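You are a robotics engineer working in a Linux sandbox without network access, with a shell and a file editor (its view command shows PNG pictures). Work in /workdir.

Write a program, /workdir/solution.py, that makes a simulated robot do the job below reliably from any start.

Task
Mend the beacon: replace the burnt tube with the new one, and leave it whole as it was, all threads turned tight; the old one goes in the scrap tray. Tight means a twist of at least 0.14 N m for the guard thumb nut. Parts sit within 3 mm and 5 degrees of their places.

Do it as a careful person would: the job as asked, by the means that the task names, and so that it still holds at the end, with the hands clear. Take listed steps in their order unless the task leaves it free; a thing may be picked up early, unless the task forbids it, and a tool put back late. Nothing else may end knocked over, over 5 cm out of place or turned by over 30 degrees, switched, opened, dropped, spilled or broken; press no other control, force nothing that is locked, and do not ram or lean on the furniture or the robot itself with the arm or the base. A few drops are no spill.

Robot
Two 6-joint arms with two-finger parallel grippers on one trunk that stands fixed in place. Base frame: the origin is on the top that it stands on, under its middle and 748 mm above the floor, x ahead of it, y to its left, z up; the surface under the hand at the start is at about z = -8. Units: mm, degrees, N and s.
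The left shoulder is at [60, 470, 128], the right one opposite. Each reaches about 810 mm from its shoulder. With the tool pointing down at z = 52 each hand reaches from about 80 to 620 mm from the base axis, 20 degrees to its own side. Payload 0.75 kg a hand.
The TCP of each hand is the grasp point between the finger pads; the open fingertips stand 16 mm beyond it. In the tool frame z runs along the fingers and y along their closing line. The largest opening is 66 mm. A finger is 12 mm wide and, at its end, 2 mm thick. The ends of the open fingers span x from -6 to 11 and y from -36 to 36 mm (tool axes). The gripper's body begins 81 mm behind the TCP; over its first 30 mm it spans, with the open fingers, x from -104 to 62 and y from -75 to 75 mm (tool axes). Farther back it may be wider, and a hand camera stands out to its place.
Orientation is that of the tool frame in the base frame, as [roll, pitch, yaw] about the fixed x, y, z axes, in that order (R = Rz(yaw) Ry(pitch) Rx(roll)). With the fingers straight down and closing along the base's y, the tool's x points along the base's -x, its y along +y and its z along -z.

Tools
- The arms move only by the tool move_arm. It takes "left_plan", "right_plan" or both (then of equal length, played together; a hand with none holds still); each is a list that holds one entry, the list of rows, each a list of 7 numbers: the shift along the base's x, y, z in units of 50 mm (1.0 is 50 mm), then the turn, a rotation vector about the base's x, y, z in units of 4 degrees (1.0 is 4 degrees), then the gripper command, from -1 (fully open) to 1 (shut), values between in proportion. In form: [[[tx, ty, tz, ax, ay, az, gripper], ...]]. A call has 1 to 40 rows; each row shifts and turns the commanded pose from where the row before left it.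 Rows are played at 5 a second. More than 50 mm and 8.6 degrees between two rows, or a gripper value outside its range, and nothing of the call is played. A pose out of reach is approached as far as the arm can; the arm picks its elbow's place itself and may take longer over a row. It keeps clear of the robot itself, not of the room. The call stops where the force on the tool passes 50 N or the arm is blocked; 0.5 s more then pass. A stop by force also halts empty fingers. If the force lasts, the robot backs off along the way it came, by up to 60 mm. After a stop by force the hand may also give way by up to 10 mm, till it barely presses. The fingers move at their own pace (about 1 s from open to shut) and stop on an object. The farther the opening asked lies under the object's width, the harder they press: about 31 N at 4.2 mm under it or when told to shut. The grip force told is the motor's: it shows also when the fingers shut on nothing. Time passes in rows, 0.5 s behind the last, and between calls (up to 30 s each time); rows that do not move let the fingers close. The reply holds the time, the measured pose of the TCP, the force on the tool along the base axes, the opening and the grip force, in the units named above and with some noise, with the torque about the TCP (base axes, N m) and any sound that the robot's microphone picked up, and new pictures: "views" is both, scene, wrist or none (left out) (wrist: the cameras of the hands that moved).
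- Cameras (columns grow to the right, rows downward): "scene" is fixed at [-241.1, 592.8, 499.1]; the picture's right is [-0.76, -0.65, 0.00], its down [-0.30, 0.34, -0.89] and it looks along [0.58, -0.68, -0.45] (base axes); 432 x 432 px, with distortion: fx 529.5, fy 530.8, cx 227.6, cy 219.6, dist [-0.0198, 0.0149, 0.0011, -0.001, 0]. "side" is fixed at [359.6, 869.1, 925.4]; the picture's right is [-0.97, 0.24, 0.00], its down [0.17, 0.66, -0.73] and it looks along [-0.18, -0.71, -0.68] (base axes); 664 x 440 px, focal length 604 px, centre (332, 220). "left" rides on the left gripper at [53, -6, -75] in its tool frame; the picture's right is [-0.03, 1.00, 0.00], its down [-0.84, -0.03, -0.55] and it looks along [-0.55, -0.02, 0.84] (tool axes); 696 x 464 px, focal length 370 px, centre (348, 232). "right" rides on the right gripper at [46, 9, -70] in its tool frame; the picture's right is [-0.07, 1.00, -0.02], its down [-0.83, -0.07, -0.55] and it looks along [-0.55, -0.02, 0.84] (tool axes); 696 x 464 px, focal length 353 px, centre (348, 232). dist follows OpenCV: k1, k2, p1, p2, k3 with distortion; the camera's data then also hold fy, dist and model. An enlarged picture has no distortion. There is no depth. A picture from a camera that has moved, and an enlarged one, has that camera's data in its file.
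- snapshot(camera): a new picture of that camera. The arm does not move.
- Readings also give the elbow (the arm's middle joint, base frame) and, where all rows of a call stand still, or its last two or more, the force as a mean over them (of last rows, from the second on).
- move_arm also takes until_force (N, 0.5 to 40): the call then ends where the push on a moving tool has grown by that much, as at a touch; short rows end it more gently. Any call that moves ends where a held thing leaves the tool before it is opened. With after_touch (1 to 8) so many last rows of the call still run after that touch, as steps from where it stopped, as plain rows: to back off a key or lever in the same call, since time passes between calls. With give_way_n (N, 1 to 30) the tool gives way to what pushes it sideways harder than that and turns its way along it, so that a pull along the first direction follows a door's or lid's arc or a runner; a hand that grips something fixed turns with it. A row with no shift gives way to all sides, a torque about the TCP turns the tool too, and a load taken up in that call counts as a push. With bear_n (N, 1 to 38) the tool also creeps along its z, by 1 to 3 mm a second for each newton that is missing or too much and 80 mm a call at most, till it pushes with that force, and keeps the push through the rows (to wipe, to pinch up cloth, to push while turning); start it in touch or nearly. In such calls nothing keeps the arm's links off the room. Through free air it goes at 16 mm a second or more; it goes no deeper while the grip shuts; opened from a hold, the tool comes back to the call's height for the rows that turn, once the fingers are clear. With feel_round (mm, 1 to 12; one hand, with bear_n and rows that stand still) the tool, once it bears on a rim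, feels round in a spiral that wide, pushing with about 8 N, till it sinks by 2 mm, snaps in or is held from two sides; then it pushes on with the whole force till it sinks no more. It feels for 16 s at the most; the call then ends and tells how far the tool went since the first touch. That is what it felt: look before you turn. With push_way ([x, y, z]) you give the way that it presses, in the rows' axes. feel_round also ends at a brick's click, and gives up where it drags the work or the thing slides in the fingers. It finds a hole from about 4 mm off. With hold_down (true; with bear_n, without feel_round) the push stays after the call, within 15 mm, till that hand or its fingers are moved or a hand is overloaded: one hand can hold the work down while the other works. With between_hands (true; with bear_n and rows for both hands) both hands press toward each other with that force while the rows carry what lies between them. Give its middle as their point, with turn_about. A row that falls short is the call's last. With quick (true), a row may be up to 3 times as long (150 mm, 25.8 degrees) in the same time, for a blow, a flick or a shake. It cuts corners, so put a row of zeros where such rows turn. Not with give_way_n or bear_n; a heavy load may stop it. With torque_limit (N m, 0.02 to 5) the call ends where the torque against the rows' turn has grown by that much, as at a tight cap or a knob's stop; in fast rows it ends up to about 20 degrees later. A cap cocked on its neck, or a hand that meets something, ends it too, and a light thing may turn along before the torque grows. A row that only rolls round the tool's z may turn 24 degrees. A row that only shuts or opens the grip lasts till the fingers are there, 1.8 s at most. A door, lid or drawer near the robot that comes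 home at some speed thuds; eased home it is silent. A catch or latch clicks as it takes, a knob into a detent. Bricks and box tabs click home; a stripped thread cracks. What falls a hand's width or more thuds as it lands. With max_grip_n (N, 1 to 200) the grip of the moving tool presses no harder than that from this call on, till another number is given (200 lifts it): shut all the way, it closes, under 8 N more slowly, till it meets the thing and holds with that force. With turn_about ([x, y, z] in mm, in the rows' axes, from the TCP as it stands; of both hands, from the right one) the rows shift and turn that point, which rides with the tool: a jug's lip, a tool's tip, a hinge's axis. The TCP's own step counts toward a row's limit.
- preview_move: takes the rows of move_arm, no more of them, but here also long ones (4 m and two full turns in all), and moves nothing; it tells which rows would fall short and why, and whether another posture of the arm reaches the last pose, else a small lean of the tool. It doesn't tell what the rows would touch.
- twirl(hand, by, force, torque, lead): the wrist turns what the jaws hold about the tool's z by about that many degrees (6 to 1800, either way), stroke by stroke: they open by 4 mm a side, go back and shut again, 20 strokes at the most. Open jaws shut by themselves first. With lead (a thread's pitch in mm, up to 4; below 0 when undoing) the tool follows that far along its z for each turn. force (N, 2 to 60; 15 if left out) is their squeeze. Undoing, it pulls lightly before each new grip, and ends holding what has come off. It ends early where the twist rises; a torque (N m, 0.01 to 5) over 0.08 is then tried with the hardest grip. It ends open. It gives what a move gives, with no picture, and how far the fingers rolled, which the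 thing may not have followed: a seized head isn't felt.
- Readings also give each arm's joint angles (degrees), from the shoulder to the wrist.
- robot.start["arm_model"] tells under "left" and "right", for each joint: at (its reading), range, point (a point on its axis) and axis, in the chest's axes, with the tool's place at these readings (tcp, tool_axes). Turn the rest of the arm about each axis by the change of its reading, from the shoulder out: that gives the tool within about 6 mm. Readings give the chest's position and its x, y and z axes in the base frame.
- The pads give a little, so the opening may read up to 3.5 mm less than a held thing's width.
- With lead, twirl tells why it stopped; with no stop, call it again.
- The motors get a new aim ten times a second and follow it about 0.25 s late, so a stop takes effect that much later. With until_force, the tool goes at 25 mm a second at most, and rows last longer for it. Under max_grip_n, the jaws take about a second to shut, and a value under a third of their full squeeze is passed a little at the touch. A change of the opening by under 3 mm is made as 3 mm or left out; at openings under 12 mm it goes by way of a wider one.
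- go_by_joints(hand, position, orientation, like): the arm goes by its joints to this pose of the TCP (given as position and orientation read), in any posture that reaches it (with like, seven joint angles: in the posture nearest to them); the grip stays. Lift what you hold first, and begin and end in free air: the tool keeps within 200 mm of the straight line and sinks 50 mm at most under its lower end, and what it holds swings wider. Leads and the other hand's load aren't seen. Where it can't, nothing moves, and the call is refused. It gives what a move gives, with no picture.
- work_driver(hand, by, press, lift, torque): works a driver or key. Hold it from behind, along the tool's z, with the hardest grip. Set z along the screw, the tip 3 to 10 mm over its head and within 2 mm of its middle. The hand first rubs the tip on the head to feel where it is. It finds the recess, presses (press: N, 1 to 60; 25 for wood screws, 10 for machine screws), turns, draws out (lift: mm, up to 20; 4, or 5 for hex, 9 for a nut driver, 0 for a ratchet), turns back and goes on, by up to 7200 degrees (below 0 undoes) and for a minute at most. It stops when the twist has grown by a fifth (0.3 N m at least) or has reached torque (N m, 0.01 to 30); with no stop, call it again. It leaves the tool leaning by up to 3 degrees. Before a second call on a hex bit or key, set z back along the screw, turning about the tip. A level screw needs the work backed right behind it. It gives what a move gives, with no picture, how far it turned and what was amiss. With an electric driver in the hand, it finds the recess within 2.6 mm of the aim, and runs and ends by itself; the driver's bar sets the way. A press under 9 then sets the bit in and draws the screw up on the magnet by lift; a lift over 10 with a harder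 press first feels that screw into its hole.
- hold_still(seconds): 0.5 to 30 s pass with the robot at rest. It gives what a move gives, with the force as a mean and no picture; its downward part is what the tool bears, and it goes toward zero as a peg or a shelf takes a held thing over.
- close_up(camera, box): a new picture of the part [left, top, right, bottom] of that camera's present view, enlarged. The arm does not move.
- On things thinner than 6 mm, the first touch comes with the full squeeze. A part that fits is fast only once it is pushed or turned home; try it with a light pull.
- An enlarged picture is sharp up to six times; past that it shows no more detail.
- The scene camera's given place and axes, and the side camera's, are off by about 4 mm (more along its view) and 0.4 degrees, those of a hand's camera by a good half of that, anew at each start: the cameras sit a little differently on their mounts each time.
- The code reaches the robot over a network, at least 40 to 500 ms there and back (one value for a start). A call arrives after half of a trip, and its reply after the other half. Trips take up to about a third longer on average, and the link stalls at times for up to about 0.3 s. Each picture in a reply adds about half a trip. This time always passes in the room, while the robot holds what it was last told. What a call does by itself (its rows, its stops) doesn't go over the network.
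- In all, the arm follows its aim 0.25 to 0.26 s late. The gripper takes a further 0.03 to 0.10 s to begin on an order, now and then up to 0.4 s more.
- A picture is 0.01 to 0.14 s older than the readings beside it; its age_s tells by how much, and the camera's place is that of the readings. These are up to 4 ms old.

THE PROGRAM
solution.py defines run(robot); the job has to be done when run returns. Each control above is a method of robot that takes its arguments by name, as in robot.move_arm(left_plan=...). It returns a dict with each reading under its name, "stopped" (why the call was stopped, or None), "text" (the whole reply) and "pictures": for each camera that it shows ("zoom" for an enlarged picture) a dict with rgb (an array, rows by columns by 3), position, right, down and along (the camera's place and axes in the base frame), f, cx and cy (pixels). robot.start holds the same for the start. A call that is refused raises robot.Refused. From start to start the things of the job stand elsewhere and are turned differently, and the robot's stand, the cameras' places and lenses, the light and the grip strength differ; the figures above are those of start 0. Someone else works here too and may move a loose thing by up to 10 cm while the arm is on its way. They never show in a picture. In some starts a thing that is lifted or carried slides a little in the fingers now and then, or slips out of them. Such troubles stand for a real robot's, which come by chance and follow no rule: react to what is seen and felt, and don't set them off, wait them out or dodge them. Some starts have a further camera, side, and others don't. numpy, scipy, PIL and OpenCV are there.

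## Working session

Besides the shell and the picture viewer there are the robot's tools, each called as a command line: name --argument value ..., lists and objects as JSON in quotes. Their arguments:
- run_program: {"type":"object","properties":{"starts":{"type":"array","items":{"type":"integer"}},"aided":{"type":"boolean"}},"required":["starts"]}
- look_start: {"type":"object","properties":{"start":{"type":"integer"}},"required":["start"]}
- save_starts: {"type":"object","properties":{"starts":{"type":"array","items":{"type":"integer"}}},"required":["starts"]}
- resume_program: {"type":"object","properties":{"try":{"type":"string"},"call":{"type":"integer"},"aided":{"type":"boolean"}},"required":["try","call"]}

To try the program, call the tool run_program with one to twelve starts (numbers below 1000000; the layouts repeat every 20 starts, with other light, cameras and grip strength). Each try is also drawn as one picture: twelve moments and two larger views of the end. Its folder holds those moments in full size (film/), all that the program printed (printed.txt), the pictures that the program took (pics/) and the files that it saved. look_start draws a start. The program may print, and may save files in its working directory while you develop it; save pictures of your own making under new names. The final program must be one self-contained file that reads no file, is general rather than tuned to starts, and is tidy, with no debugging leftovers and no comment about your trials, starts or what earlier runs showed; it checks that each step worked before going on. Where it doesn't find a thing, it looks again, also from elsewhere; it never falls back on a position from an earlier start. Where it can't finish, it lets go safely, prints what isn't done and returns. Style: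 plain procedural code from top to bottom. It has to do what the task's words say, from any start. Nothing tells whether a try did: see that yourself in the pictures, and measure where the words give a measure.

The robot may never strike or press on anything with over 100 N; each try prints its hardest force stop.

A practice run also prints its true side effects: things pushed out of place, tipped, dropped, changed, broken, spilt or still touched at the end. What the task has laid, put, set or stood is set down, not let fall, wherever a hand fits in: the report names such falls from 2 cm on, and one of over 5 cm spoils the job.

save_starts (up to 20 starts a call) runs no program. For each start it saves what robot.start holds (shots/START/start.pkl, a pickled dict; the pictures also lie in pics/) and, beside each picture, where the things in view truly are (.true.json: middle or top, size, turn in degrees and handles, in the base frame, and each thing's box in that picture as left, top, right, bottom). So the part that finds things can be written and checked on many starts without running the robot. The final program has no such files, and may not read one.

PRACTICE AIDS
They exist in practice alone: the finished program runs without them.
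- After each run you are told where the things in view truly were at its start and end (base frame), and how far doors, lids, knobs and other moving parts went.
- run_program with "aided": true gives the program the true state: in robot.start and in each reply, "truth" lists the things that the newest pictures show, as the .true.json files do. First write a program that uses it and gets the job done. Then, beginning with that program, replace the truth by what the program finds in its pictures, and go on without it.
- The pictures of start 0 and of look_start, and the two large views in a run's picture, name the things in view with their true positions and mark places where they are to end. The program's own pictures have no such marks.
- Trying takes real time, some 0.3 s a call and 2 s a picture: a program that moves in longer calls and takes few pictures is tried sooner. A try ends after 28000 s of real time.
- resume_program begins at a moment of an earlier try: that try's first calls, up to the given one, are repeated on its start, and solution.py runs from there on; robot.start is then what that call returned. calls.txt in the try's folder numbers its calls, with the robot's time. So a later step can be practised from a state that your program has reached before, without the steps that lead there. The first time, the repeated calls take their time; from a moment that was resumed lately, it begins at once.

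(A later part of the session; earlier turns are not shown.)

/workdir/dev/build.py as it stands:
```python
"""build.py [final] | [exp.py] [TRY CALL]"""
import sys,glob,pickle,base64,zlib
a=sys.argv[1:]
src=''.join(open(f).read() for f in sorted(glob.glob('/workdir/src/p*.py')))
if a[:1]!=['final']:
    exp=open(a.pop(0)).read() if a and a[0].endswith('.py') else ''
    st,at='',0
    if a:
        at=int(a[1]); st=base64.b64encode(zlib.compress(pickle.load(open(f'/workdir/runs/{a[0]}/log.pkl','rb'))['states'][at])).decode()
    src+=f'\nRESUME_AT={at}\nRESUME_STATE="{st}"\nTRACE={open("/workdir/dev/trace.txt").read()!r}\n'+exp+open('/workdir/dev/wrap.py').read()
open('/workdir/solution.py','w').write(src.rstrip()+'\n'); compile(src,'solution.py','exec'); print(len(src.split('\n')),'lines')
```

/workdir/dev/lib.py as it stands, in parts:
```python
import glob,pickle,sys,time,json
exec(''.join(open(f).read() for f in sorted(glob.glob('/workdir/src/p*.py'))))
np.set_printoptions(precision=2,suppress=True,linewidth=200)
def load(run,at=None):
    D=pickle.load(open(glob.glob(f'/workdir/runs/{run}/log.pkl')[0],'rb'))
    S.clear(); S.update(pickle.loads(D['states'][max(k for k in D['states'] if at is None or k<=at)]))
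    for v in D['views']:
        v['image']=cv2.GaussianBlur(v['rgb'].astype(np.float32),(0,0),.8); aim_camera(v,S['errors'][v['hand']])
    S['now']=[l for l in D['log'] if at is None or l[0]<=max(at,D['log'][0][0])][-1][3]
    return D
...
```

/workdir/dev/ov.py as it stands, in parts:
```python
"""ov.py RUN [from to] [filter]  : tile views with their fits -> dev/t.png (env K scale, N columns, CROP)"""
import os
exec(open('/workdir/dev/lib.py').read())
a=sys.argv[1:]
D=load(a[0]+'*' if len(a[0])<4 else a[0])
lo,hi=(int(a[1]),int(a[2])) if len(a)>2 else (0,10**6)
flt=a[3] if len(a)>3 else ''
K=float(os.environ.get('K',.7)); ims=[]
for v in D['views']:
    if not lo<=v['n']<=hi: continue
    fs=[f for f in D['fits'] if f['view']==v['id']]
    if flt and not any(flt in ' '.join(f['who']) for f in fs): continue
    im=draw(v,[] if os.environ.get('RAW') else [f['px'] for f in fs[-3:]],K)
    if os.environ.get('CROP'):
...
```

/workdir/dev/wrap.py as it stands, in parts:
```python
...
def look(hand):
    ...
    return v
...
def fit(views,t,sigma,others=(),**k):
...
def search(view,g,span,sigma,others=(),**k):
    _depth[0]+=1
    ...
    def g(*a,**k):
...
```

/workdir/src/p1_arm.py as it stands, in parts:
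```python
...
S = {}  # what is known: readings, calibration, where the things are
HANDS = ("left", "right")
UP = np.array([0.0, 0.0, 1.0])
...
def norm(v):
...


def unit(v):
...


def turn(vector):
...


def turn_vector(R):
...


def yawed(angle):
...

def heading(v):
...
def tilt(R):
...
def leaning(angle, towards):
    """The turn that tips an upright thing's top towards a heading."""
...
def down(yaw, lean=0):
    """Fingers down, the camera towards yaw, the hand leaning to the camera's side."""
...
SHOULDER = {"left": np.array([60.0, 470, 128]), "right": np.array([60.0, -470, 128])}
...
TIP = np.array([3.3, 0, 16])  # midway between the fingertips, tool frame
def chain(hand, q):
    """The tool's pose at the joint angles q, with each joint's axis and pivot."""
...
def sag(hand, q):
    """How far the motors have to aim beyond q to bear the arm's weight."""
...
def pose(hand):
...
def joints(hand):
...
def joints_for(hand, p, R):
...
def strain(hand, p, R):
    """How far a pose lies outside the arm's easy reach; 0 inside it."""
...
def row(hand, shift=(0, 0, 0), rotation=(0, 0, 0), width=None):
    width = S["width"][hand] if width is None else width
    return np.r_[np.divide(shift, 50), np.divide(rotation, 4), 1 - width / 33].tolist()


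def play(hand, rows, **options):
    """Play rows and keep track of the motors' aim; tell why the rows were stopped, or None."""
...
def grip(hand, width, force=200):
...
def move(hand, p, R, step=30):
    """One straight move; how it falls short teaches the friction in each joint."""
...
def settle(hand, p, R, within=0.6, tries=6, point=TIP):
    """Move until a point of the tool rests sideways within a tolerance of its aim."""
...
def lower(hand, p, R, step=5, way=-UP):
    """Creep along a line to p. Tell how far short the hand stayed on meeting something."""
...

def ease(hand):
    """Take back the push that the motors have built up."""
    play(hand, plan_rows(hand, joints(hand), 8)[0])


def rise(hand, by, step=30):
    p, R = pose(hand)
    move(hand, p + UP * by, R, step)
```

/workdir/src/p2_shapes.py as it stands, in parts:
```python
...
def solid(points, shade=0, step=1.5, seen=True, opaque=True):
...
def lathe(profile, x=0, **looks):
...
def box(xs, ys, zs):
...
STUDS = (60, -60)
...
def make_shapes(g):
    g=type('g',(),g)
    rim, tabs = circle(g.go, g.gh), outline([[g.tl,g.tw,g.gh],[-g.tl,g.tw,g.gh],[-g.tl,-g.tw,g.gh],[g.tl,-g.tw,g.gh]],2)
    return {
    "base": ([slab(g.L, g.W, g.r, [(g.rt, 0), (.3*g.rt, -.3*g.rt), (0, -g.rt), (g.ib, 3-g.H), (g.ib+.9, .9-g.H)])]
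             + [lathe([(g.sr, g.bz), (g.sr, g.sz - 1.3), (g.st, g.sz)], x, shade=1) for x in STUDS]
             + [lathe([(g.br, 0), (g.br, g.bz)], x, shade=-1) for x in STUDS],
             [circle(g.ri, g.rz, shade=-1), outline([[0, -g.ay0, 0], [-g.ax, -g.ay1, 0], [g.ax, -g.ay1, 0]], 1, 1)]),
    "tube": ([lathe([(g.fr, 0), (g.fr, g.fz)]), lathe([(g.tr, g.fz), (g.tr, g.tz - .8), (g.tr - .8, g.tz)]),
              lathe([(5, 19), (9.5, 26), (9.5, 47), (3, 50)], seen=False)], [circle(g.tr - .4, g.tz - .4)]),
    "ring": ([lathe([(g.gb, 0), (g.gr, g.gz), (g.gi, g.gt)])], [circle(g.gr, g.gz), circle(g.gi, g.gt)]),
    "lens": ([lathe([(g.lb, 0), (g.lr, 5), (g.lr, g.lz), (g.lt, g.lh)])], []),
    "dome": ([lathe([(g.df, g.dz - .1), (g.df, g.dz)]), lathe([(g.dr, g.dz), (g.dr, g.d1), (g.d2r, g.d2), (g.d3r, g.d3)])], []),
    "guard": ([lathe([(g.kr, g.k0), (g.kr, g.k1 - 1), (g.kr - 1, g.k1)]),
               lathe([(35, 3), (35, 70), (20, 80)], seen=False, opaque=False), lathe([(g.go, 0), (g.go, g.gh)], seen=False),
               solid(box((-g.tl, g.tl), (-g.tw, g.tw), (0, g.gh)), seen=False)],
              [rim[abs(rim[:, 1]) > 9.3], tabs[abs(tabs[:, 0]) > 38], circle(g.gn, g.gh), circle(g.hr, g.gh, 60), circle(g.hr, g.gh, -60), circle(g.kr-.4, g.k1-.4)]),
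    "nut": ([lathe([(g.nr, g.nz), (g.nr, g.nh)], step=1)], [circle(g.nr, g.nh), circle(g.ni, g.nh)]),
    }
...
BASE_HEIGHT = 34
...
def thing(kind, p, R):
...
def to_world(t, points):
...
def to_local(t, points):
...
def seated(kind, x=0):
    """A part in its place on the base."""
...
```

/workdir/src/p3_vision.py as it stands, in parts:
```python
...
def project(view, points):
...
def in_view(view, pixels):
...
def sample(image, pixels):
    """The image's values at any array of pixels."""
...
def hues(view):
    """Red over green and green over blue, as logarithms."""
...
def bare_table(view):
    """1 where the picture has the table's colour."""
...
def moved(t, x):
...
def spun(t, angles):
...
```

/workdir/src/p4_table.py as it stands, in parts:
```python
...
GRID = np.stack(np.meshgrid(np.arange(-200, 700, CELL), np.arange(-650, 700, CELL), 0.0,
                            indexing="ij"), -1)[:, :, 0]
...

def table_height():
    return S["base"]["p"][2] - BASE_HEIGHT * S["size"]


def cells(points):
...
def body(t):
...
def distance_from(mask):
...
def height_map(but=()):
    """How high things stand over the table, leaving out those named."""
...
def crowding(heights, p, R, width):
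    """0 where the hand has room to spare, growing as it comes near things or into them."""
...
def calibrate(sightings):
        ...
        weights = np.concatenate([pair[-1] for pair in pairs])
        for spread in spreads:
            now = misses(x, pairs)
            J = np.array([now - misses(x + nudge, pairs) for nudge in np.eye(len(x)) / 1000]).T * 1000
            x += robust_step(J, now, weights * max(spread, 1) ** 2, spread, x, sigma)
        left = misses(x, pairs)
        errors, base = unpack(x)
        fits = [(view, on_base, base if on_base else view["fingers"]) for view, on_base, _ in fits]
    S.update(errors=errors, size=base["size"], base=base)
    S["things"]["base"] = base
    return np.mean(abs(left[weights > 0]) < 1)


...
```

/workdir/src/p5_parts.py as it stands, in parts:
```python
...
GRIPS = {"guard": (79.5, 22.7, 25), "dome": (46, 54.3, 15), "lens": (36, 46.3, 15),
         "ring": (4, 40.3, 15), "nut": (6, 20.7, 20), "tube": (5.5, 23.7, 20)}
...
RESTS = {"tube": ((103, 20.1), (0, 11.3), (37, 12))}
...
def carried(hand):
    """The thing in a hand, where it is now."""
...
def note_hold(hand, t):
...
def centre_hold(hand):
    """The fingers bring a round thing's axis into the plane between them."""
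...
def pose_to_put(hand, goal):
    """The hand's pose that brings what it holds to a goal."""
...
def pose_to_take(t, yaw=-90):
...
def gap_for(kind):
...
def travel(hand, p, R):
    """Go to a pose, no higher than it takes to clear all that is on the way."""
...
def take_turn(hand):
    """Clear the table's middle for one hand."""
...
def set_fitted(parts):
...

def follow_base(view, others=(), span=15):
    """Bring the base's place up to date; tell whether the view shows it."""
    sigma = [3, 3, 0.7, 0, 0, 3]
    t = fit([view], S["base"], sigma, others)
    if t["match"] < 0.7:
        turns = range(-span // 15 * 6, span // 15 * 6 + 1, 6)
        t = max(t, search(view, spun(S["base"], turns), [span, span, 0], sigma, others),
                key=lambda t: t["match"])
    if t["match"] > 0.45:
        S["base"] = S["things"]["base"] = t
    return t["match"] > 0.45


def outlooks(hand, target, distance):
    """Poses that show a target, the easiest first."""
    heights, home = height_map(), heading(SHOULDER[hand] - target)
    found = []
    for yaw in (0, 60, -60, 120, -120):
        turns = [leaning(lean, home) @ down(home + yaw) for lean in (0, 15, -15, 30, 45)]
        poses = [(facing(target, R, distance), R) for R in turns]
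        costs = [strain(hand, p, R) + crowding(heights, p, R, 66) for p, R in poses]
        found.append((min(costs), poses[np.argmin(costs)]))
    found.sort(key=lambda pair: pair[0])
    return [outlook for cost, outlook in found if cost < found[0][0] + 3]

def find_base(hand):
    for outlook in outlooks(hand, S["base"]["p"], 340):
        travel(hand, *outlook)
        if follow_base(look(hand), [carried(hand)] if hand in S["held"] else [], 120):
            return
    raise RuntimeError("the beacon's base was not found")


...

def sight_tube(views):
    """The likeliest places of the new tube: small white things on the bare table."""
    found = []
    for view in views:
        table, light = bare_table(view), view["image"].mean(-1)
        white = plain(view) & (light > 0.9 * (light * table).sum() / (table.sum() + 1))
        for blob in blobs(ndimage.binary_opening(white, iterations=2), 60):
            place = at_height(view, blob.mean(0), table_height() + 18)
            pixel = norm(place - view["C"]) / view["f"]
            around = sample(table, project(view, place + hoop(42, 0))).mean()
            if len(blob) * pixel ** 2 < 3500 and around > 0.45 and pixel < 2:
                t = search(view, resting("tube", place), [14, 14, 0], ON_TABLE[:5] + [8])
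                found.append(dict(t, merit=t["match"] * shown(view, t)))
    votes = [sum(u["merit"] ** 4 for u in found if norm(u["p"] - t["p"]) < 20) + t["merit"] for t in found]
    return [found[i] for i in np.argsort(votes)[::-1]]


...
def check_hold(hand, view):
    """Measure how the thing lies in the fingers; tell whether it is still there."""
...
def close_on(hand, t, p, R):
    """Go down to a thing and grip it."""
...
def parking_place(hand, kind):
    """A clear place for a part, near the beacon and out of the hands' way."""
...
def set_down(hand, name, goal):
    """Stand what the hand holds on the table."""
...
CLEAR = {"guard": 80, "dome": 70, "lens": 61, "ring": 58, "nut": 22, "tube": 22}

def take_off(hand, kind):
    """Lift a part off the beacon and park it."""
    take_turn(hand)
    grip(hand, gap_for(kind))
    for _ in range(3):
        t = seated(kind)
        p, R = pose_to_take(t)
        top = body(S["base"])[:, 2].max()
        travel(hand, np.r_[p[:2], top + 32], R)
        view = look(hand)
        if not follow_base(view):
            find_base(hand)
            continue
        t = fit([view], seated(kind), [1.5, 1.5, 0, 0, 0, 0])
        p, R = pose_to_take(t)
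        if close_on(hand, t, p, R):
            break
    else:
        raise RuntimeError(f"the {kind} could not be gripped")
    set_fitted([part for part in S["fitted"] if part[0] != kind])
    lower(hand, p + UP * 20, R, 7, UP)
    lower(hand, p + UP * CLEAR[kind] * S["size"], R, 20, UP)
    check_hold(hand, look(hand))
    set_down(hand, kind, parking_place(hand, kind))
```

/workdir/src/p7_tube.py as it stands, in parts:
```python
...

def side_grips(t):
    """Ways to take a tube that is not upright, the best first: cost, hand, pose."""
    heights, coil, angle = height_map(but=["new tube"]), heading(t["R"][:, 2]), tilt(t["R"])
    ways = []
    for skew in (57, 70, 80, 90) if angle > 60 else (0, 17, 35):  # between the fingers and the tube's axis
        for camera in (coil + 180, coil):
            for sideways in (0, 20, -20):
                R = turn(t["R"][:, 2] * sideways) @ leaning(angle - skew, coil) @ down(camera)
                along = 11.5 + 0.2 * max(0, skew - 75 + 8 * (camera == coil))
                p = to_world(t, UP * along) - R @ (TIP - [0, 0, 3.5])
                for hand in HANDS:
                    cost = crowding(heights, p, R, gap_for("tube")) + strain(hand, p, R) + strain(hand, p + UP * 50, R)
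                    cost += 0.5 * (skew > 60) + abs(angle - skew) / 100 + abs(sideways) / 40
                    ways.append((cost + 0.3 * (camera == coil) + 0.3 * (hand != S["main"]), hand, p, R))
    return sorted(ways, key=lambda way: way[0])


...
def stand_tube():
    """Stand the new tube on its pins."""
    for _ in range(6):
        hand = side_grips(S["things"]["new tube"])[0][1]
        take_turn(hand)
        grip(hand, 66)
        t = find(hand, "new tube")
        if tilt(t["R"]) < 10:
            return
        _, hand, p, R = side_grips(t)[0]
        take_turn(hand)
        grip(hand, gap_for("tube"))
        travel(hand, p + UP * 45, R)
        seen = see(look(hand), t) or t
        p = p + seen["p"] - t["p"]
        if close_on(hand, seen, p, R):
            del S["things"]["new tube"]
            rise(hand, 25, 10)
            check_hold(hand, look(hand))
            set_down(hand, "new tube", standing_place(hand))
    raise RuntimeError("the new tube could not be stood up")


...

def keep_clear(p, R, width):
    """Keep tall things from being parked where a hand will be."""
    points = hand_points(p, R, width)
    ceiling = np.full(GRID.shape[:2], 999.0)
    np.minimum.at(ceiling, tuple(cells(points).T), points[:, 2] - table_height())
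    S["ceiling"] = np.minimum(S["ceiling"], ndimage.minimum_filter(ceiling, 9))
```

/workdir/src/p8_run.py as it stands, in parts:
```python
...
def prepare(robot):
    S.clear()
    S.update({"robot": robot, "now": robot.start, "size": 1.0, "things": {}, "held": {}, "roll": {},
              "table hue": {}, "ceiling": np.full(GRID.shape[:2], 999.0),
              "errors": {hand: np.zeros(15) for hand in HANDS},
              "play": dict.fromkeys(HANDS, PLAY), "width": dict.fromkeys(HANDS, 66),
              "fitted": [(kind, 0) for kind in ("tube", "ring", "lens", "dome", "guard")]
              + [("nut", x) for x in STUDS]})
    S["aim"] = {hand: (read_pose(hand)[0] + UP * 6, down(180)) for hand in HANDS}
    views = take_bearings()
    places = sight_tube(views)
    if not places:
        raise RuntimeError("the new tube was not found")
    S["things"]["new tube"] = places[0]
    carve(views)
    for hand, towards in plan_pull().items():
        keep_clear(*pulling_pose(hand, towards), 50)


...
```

View /workdir/dev/t.png

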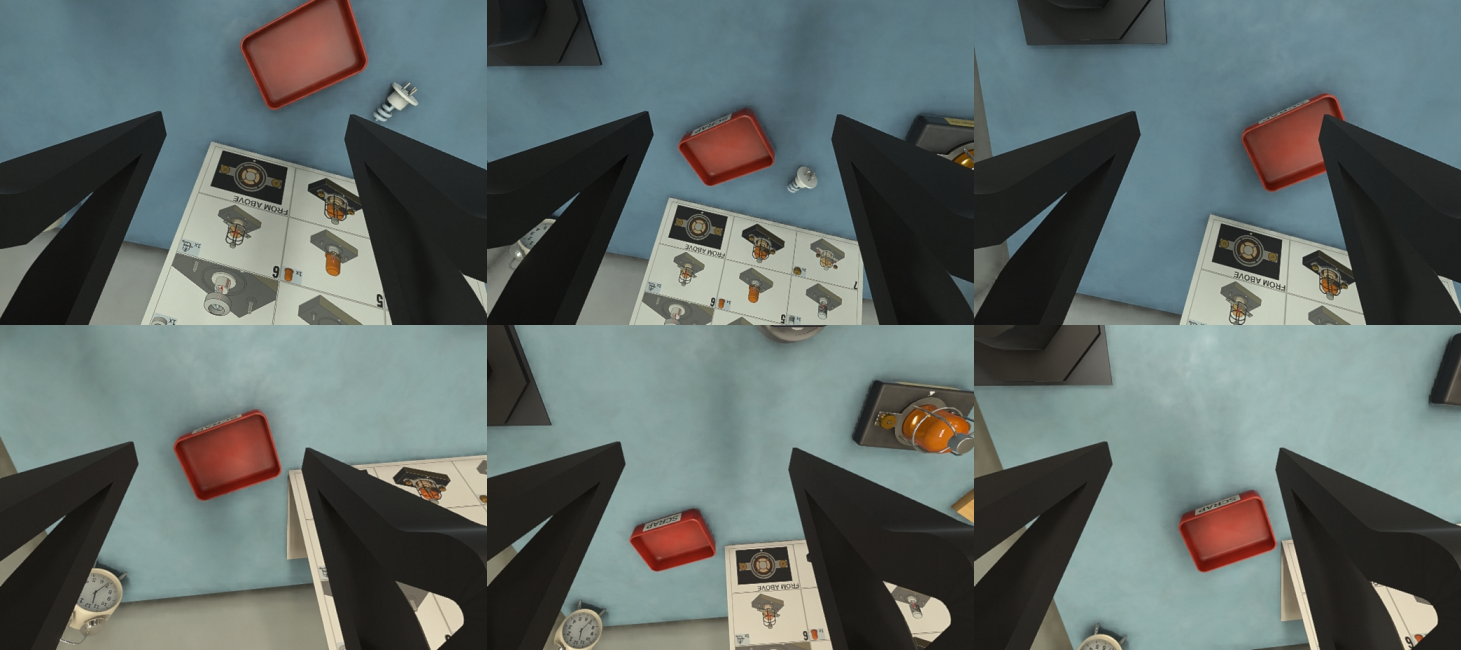

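```bash
cd /workdir && cat > dev/ed.py <<'E'
"""helpers to edit src by function name"""
import re,glob
def _find(name):
    for f in sorted(glob.glob('/workdir/src/p*.py')):
        s=open(f).read(); m=re.search(r'^def %s\(.*?(?=^\S|\Z)'%name,s.replace('\ndef %s('%name,'\ndef %s('%name),flags=re.S|re.M)
        if m: return f,s,m
    raise KeyError(name)
def put(text,after=None):
    """replace each def in text (or insert it after the previous one / `after`)"""
    for block in re.split(r'\n\n\n(?=def )',text.strip('\n')):
        name=re.match(r'def (\w+)',block)[1]
        try:
            f,s,m=_find(name); tail=m[0][len(m[0].rstrip('\n')):]; s=s[:m.start()]+block+tail+s[m.end():]
        except KeyError:
            f,s,m=_find(after); e=m.start()+len(m[0].rstrip('\n')); s=s[:e]+'\n\n\n'+block+s[e:]
        open(f,'w').write(s); after=name
def drop(*names):
    for name in names:
        f,s,m=_find(name); s=s[:m.start()]+s[m.end():]; open(f,'w').write(s.rstrip('\n')+'\n')
def sub(a,b):
    hits=[f for f in glob.glob('/workdir/src/p*.py') if a in open(f).read()]
    assert len(hits)==1 and open(hits[0]).read().count(a)==1,(a,hits)
    s=open(hits[0]).read(); open(hits[0],'w').write(s.replace(a,b))
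E
python - <<'E'
import sys; sys.path.insert(0,'dev')
from ed import *
sub('''1 - width / 33].tolist()''','''np.clip(1 - width / 33, -1, 1)].tolist()''')
put('''
def ease(hand):
    """Take back the push that the motors have built up."""
    q, (p, R) = joints(hand), S["aim"][hand]
    slack_p, slack_R = chain(hand, q + sag(hand, q) + S["play"][hand].mean(0))[:2]
    shift, rotation = slack_p - p, turn_vector(slack_R @ R.T)
    count = int(norm(shift) / 10 + norm(rotation) / 5) + 1
    play(hand, [row(hand, shift / count, rotation / count)] * count)
''')
put('''
def table_height():
    return S["level"] - BASE_HEIGHT * S["size"]
''')
sub('''S.update(errors=errors, size=base["size"], base=base)''','''S.update(errors=errors, size=base["size"], base=base, level=base["p"][2])''')
put('''
def follow_base(view, others=(), span=15):
    """Bring the base's place up to date; tell whether the view shows it."""
    sigma = [3, 3, 0.7 if view["hand"] == S["main"] else 3, 0, 0, 3]
    guess = dict(S["base"], p=np.r_[S["base"]["p"][:2], S["level"]])
    t = fit([view], guess, sigma, others)
    if t["match"] < 0.7:
        turns = 6 * np.arange(-(span // 15), span // 15 + 1)
        t = max(t, search(view, spun(guess, turns), [span, span, 0], sigma, others),
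                key=lambda t: t["match"])
    if t["match"] > 0.45:
        S["base"] = S["things"]["base"] = t
    return t["match"] > 0.45


def base_stayed(view, x, rise):
    """Tell that the base has not come up with a part that was lifted off it at x."""
    base, held = S["base"], [carried(view["hand"])]
    tipped = base["R"] @ turn([0, -np.sign(x) * np.degrees(rise / 140), 0])
    lifted = dict(base, p=base["p"] + UP * rise * 80 / (80 + abs(x)), R=tipped)
    return search(view, spun(base, (-4, 0, 4)), [6, 6, 0], [3, 3, 0.3, 0, 0, 3], held)["match"] > max(
        0.35, search(view, [lifted], [6, 6, 0], [3, 3, 0.3, 0.3, 0.3, 3], held)["match"])
''')
put('''
def nut_pose(hand, nut, roll=0):
    """The hand's pose on a nut on its stud, leaning a little away from the guard."""
    outward = heading(S["base"]["R"][:, 0] * to_local(S["base"], nut["p"])[0])
    R = down(outward, 4.5)
    return to_world(nut, UP * (GRIPS["nut"][0] + 4)) - R @ [0.3, 0, 12], R @ yawed(roll)


def on_stud(x, risen):
    return moved(seated("nut", x), np.r_[UP * risen * S["size"], 0, 0, 0])


def nut_hand(x):
    def effort(hand):
        poses = [nut_pose(hand, on_stud(x, risen), roll) for risen, roll in ((50, 0), (0, 20), (0, -20))]
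        return sum(strain(hand, *pair) for pair in poses) + (hand != S["main"])
    return min(HANDS, key=effort)
''')
E
python - <<'E'
exec(open('/workdir/dev/lib.py').read())
print(open('/workdir/dev/lay.py').read())
E
```

```text
import json,glob,numpy as np,cv2
def truths(s):
    T={}
    for f in glob.glob(f'shots/{s}/pics/*.true.json'):
        d=json.load(open(f)); d=d if isinstance(d,list) else d['things']
        for t in d: T[t['name']]=t
    return T
if __name__=='__main__':
  ims=[]
  for s in range(1,20):
    T=truths(s)
    if s==3:
        for t in T.values(): print(t)
    k=.33; im=np.full((300,400,3),255,np.uint8); P=lambda p:(int(200-p[1]*k),int(250-p[0]*k))
    for y in(470,-470): cv2.circle(im,P([60,y]),int(100*k),(0,0,0),1); cv2.circle(im,P([60,y]),int(590*k),(200,200,200),1)
    cv2.circle(im,P([0,0]),int(55*k),(0,0,0),1)
    for n,t in T.items():
        c=t.get('centre') or t.get('top'); 
        if c is None: continue
        a=np.radians(t.get('yaw') or 0); R=np.array([[np.cos(a),-np.sin(a)],[np.sin(a),np.cos(a)]])
        pts=np.array([P(np.array(c[:2])+R@(np.array(t['size'][:2])/2*q)) for q in([1,1],[1,-1],[-1,-1],[-1,1])])
        col={'beacon base':(0,140,255),'new tube':(255,0,0),'scrap tray':(0,0,255),'spare tube holder':(0,150,0)}.get(n,(90,90,90))
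        cv2.polylines(im,[pts],True,col,1)
    cv2.putText(im,str(s),(5,20),0,.6,(0,0,0)); im[-1]=0; im[:,-1]=0; ims.append(im)
    b=T['beacon base']['centre']; print(s,b,T['beacon base']['yaw'],'dl %.0f dr %.0f'%(np.hypot(b[0]-60,b[1]-470),np.hypot(b[0]-60,b[1]+470)))
  ims.append(ims[0]*0); cv2.imwrite('dev/t.png',np.vstack([np.hstack(ims[i:i+4]) for i in range(0,20,4)]))
```

```bash
cd /workdir && K=.55 N=4 STEP=2 python dev/ov.py 019_start14 240 350
```

```text
10
```

View /workdir/dev/t.png

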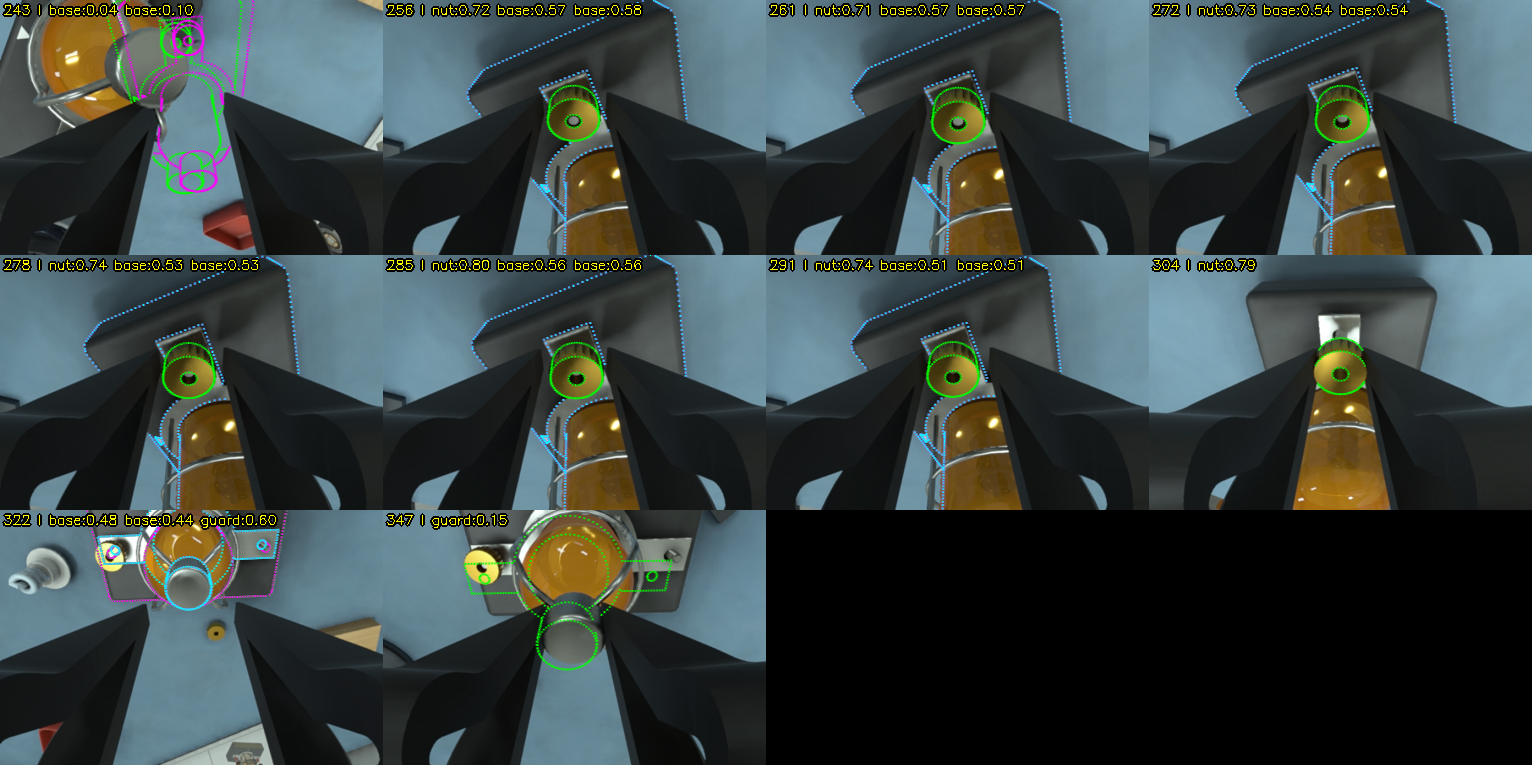

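```bash
cd /workdir && cat > src/p6_nuts.py <<'E'


# -------------------------------------------------------------- thumb nuts

STROKE = 40  # as far as the fingers can turn beside the guard
THREAD = 5.6  # how far a nut rises from tight to free


def on_stud(x, risen):
    return moved(seated("nut", x), np.r_[UP * risen * S["size"], 0, 0, 0])


def nut_pose(nut, yaw, roll=0):
    """The hand's pose on a nut on its stud, leaning a little away from the guard."""
    outward = heading(S["base"]["R"][:, 0] * to_local(S["base"], nut["p"])[0])
    R = leaning(4.5, outward) @ down(outward + yaw)
    return to_world(nut, UP * (GRIPS["nut"][0] + 4)) - R @ [0.3, 0, 12], R @ yawed(roll)


def nut_stance(x):
    """The hand for the nut at x, and its yaw: 0 has its camera outside, 180 over the guard."""
    def effort(stance):
        hand, yaw = stance
        poses = [nut_pose(on_stud(x, risen), yaw, roll) for risen, roll in ((50, 0), (0, 30), (0, -30))]
        return sum(strain(hand, *pair) + crowding(heights, *pair, 30) for pair in poses) + 3 * (hand != S["main"])

    heights = height_map(but=["base"])
    return min(((hand, yaw) for hand in HANDS for yaw in (0, 180)), key=effort)


def sight_nut(hand, x, risen):
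    """The nut at x as the hand sees it; the base's place follows it."""
    view, guess = look(hand), on_stud(x, risen)
    nut = search(view, [guess], [8, 8, 0], [3, 3, 1, 0, 0, 0])
    if nut["match"] < 0.45:
        return None
    S["base"]["p"] = S["base"]["p"] + (nut["p"] - guess["p"]) * [1, 1, 0]
    follow_base(view, [nut], 3)
    return nut


def reach_nut(hand, x, yaw, risen):
    """Bring the open fingers down on either side of a nut."""
    take_turn(hand)
    grip(hand, GRIPS["nut"][1] * S["size"] + 8)
    approach_base(hand, *nut_pose(on_stud(x, risen), yaw))
    p, R = nut_pose(on_stud(x, risen), yaw)
    move(hand, p + UP * 60 + unit((p - S["base"]["p"]) * [1, 1, 0]) * 8, R)
    settle(hand, p + UP * 20, R, 1.5)
    lower(hand, *nut_pose(sight_nut(hand, x, risen) or on_stud(x, risen), yaw), 7)


def centre_on_nut(hand, x, yaw, risen, roll):
    nut = sight_nut(hand, x, risen) or on_stud(x, risen)
    settle(hand, *nut_pose(nut, yaw, roll), 1, 3)
    ease(hand)
    return nut


def strokes(hand, way, count, squeeze):
    """Turn the nut on (way 1) or off (way -1) in quick strokes."""
    half, shut = S["aim"][hand][1][:, 2] * way * STROKE / 2, GRIPS["nut"][1] * S["size"] - squeeze
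    there = [row(hand, rotation=half, width=shut)] * 2 + [row(hand, width=shut)]
    back = [row(hand, rotation=-half)] * 2 + [row(hand)]
    return play(hand, (there + back) * count, max_grip_n=200)


def lift_nut(hand, x, yaw):
    """Try with a light pull whether the nut comes off."""
    nut = centre_on_nut(hand, x, yaw, THREAD, 0)
    grip(hand, 0, GRIPS["nut"][2])
    note_hold(hand, dict(nut, R=yawed(heading(pose(hand)[1][:, 0]) + 90)))
    centre_hold(hand)
    p, R = pose(hand)
    if lower(hand, p + UP * 16, R, 4, UP) < 2:
        view = look(hand)
        if check_hold(hand, view) and base_stayed(view, x, 16):
            return True
    lower(hand, p, R)
    ease(hand)
    grip(hand, GRIPS["nut"][1] * S["size"] + 8)
    del S["held"][hand]
    return False


def unscrew(x):
    hand, yaw = nut_stance(x)
    reach_nut(hand, x, yaw, 0)
    set_fitted([part for part in S["fitted"] if part != ("nut", x)])
    for batch in range(25):
        centre_on_nut(hand, x, yaw, min(THREAD, 0.53 * batch), STROKE / 2)
        strokes(hand, -1, 6, 20)
        if batch >= 10 and lift_nut(hand, x, yaw):
            return set_down(hand, f"nut {STUDS.index(x) + 1}", parking_place(hand, "nut"))
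    raise RuntimeError("a thumb nut did not come off")
E
python - <<'E'
import sys; sys.path.insert(0,'dev')
from ed import *
put('''
def approach_base(hand, p, R):
    """Hover clear above the beacon, over a pose on it, and see where the beacon is now."""
    base = S["base"]
    p, R = to_local(base, p), base["R"].T @ R
    for _ in range(3):
        base = S["base"]
        hanging = pose(hand)[0][2] - body(carried(hand))[:, 2].min() if hand in S["held"] else 16
        travel(hand, np.r_[to_world(base, p)[:2], body(base)[:, 2].max() + hanging + 16], base["R"] @ R)
        view = look(hand)
        if follow_base(view, [carried(hand)] if hand in S["held"] else []):
            return view
        find_base(hand)
    raise RuntimeError("the beacon's base was not found")
''',after='find_base')
put('''
def take_off(hand, kind):
    """Lift a part off the beacon and park it."""
    take_turn(hand)
    grip(hand, gap_for(kind))
    for _ in range(3):
        view = approach_base(hand, *pose_to_take(seated(kind)))
        t = fit([view], seated(kind), [1.5, 1.5, 0, 0, 0, 0])
        p, R = pose_to_take(t)
        if close_on(hand, t, p, R):
            break
    else:
        raise RuntimeError(f"the {kind} could not be gripped")
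    set_fitted([part for part in S["fitted"] if part[0] != kind])
    lower(hand, p + UP * 20, R, 7, UP)
    lower(hand, p + UP * CLEAR[kind] * S["size"], R, 20, UP)
    check_hold(hand, look(hand))
    set_down(hand, kind, parking_place(hand, kind))


def side_grip(t, skew, camera, sideways=0):
    """The hand's pose on a tube that is not upright. skew: between the fingers and its axis."""
    coil = heading(t["R"][:, 2])
    R = turn(t["R"][:, 2] * sideways) @ leaning(tilt(t["R"]) - skew, coil) @ down(coil + camera)
    along = 12 + 0.2 * max(0, skew - 77 + 8 * (camera == 0))
    return to_world(t, UP * along) - R @ (TIP - [0, 0, 3.5]), R


def side_grips(t):
    """Ways to take a tube that is not upright, the best first: cost, hand, pose."""
    heights, ways = height_map(but=["new tube"]), []
    for skew in (45, 55, 70, 80, 90) if tilt(t["R"]) > 60 else (0, 17, 35):
        for camera in (180, 0):
            for sideways in (0, 20, -20):
                p, R = side_grip(t, skew, camera, sideways)
                for hand in HANDS:
                    cost = crowding(heights, p, R, gap_for("tube")) + strain(hand, p, R) + strain(hand, p + UP * 50, R)
                    cost += 1.5 * (skew > (55 if camera else 45)) + abs(tilt(t["R"]) - skew) / 100 + abs(sideways) / 40
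                    ways.append((cost + 0.3 * (camera == 0) + 0.3 * (hand != S["main"]), hand, p, R))
    return sorted(ways, key=lambda way: way[0])


def standing_place(hand):
    """Where and how the hand can stand the tube that it holds, or else lay it ready for that."""
    heights = height_map()
    room = distance_from((heights > 0) | (GRID[..., 0] < 20) | (S["ceiling"] < 80))
    cost = 0.3 * norm(GRID - S["base"]["p"]) - 4 * np.minimum(room, 70) + 1e4 * (room < 35)
    for arm in {hand, S["main"]}:
        cost += 0.5 * abs(norm((GRID - SHOULDER[arm])[..., :2]) - 370)
    back = -S["held"][hand]["R"][2]  # towards the wrist, in the tube's frame
    best = (np.inf, None)
    for angle, height in RESTS["tube"][1::-1]:
        for i in np.argsort(cost[::4, ::4], axis=None)[:100] if angle or back[2] > 0.45 else ():
            place = GRID[::4, ::4].reshape(-1, 3)[i] + UP * (table_height() + height * S["size"])
            spent = cost[::4, ::4].flat[i] + 50 * strain(S["main"], place + UP * 90, down(180)) + angle
            for towards in range(0, 360, 20) if spent < best[0] else ():
                t = thing("tube", place, leaning(-angle, towards) @ yawed(towards - heading(back)))
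                uses = [(hand, *pose_to_put(hand, t))] + [(S["main"], *side_grip(t, 55, 180))] * (angle > 0)
                trouble = sum(strain(arm, p, R) + strain(arm, p + UP * 60, R) for arm, p, R in uses)
                if spent + 50 * trouble < best[0]:
                    trouble += sum(crowding(heights, p, R, gap_for("tube")) for _, p, R in uses)
                    swing = abs(joints_for(*uses[0]) - joints(hand))[3:].sum()
                    best = min(best, (spent + 50 * trouble + 0.1 * swing, t), key=lambda pair: pair[0])
    return best[1]
''',after='keep_clear')
s=open('src/p7_tube.py').read()
import re
m=re.search(r'def side_grip\(.*?(?=^def |\Z)',open('src/p5_parts.py').read(),flags=re.S|re.M)
drop('side_grip')
s=s.replace('def side_grips(t):',m[0].rstrip('\n')+'\n\n\ndef side_grips(t):'); open('src/p7_tube.py','w').write(s)
sub('''    for _ in range(6):
        hand = side_grips(S["things"]["new tube"])[0][1]''','''    for _ in range(9):
        t = S["things"]["new tube"]
        hand = side_grips(t)[0][1] if tilt(t["R"]) > 10 else S["main"]''')
put('''
def sight_tray(views):
    """The scrap tray: the rectangle that covers the most red and the least bare table. Or None."""
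    red, clear = np.zeros((2,) + GRID.shape[:2], np.float32)
    for view in views:
        pixels = project(view, GRID + UP * (table_height() + 22))
        hue = hues(view) - S["table hue"][view["hand"]]
        red += in_view(view, pixels) * sample(np.float32((hue[..., 0] > 0.6) & (hue[..., 1] < 0.6)), pixels)
        clear += in_view(view, pixels) * sample(bare_table(view), pixels)
    evidence = (red - clear) / np.maximum(red + clear, 1)
    offsets, best = GRID[:41, :41] - GRID[20, 20], (0.2, None)
    for yaw in range(0, 180, 10):
        inside = np.float32((abs(offsets @ yawed(yaw)) <= [72, 56, 1]).all(-1))
        score = cv2.filter2D(evidence, -1, cv2.blur(inside, (3, 3))) / inside.sum()
        place = GRID.reshape(-1, 3)[score.argmax()] + UP * table_height()
        best = max(best, (score.max(), dict(thing("tray", place, yawed(yaw)), size=1)), key=lambda pair: pair[0])
    return best[1]
''',after='sight_tube')
sub('''    "nut": ([lathe([(g.nr''','''    "tray": ([solid(box((-75, 75), (-59, 59), (0, 39)))], []),
    "nut": ([lathe([(g.nr''')
sub('''    S["things"]["new tube"] = places[0]
''','''    S["things"].update({"new tube": places[0], "tray": sight_tray(views)})
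''')
sub(''' "roll": {},''','')
E
python - <<'E'
exec(open('/workdir/dev/lib.py').read())
for run in ('019_start14','019_start2','017_start1','017_start17'):
    D=load(run,60); S['level']=S['base']['p'][2]; t0=time.time()
    t=sight_tray([v for v in D['views'] if v['n']<53]); print(run,t['p'],heading(t['R'][:,0]),time.time()-t0)
    for v in D['views'][6:12]:
        t=sight_tray([v]); print('   ',t and (t['p'],heading(t['R'][:,0]).round()))
E
echo "stand_tube* unscrew* take_off* set_down find check_hold close_on lift_nut base_stayed plan_pull standing_place parking_place find_base sight_tray" > dev/trace.txt; python dev/build.py
```

```text
019_start14 [ 300.   -170.     -7.18] 119.99999999999999 0.7186987400054932
    (array([ 300.  , -170.  ,   -7.18]), np.float64(120.0))
    (array([ 305.  , -170.  ,   -7.18]), np.float64(120.0))
    (array([ 305.  , -170.  ,   -7.18]), np.float64(120.0))
    (array([ 305.  , -170.  ,   -7.18]), np.float64(120.0))
    (array([ 305.  , -170.  ,   -7.18]), np.float64(120.0))
    (array([ 300.  , -170.  ,   -7.18]), np.float64(120.0))
019_start2 [ 410.   -185.     -3.83] 110.0 0.5891637802124023
    (array([ 410.  , -185.  ,   -3.83]), np.float64(110.0))
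    (array([ 415.  , -190.  ,   -3.83]), np.float64(110.0))
    (array([ 415.  , -185.  ,   -3.83]), np.float64(110.0))
    (array([ 405.  , -185.  ,   -3.83]), np.float64(110.0))
    (array([ 410.  , -185.  ,   -3.83]), np.float64(110.0))
    (array([ 410.  , -180.  ,   -3.83]), np.float64(110.0))
017_start1 [ 285.   -275.     -2.42] 80.0 0.5887985229492188
    (array([ 285.  , -275.  ,   -2.42]), np.float64(80.0))
    (array([ 280.  , -275.  ,   -2.42]), np.float64(80.0))
    (array([ 280.  , -275.  ,   -2.42]), np.float64(80.0))
    (array([ 285.  , -275.  ,   -2.42]), np.float64(80.0))
    (array([ 285.  , -275.  ,   -2.42]), np.float64(80.0))
    None
017_start17 [ 345.   -210.     -4.44] 100.0 0.5734055042266846
    (array([ 345.  , -210.  ,   -4.44]), np.float64(100.0))
    (array([ 345.  , -210.  ,   -4.44]), np.float64(100.0))
    (array([ 345.  , -210.  ,   -4.44]), np.float64(110.0))
    (array([ 345.  , -210.  ,   -4.44]), np.float64(100.0))
    (array([ 345.  , -210.  ,   -4.44]), np.float64(100.0))
    (array([ 340.  , -205.  ,   -4.44]), np.float64(100.0))
1444 lines
```

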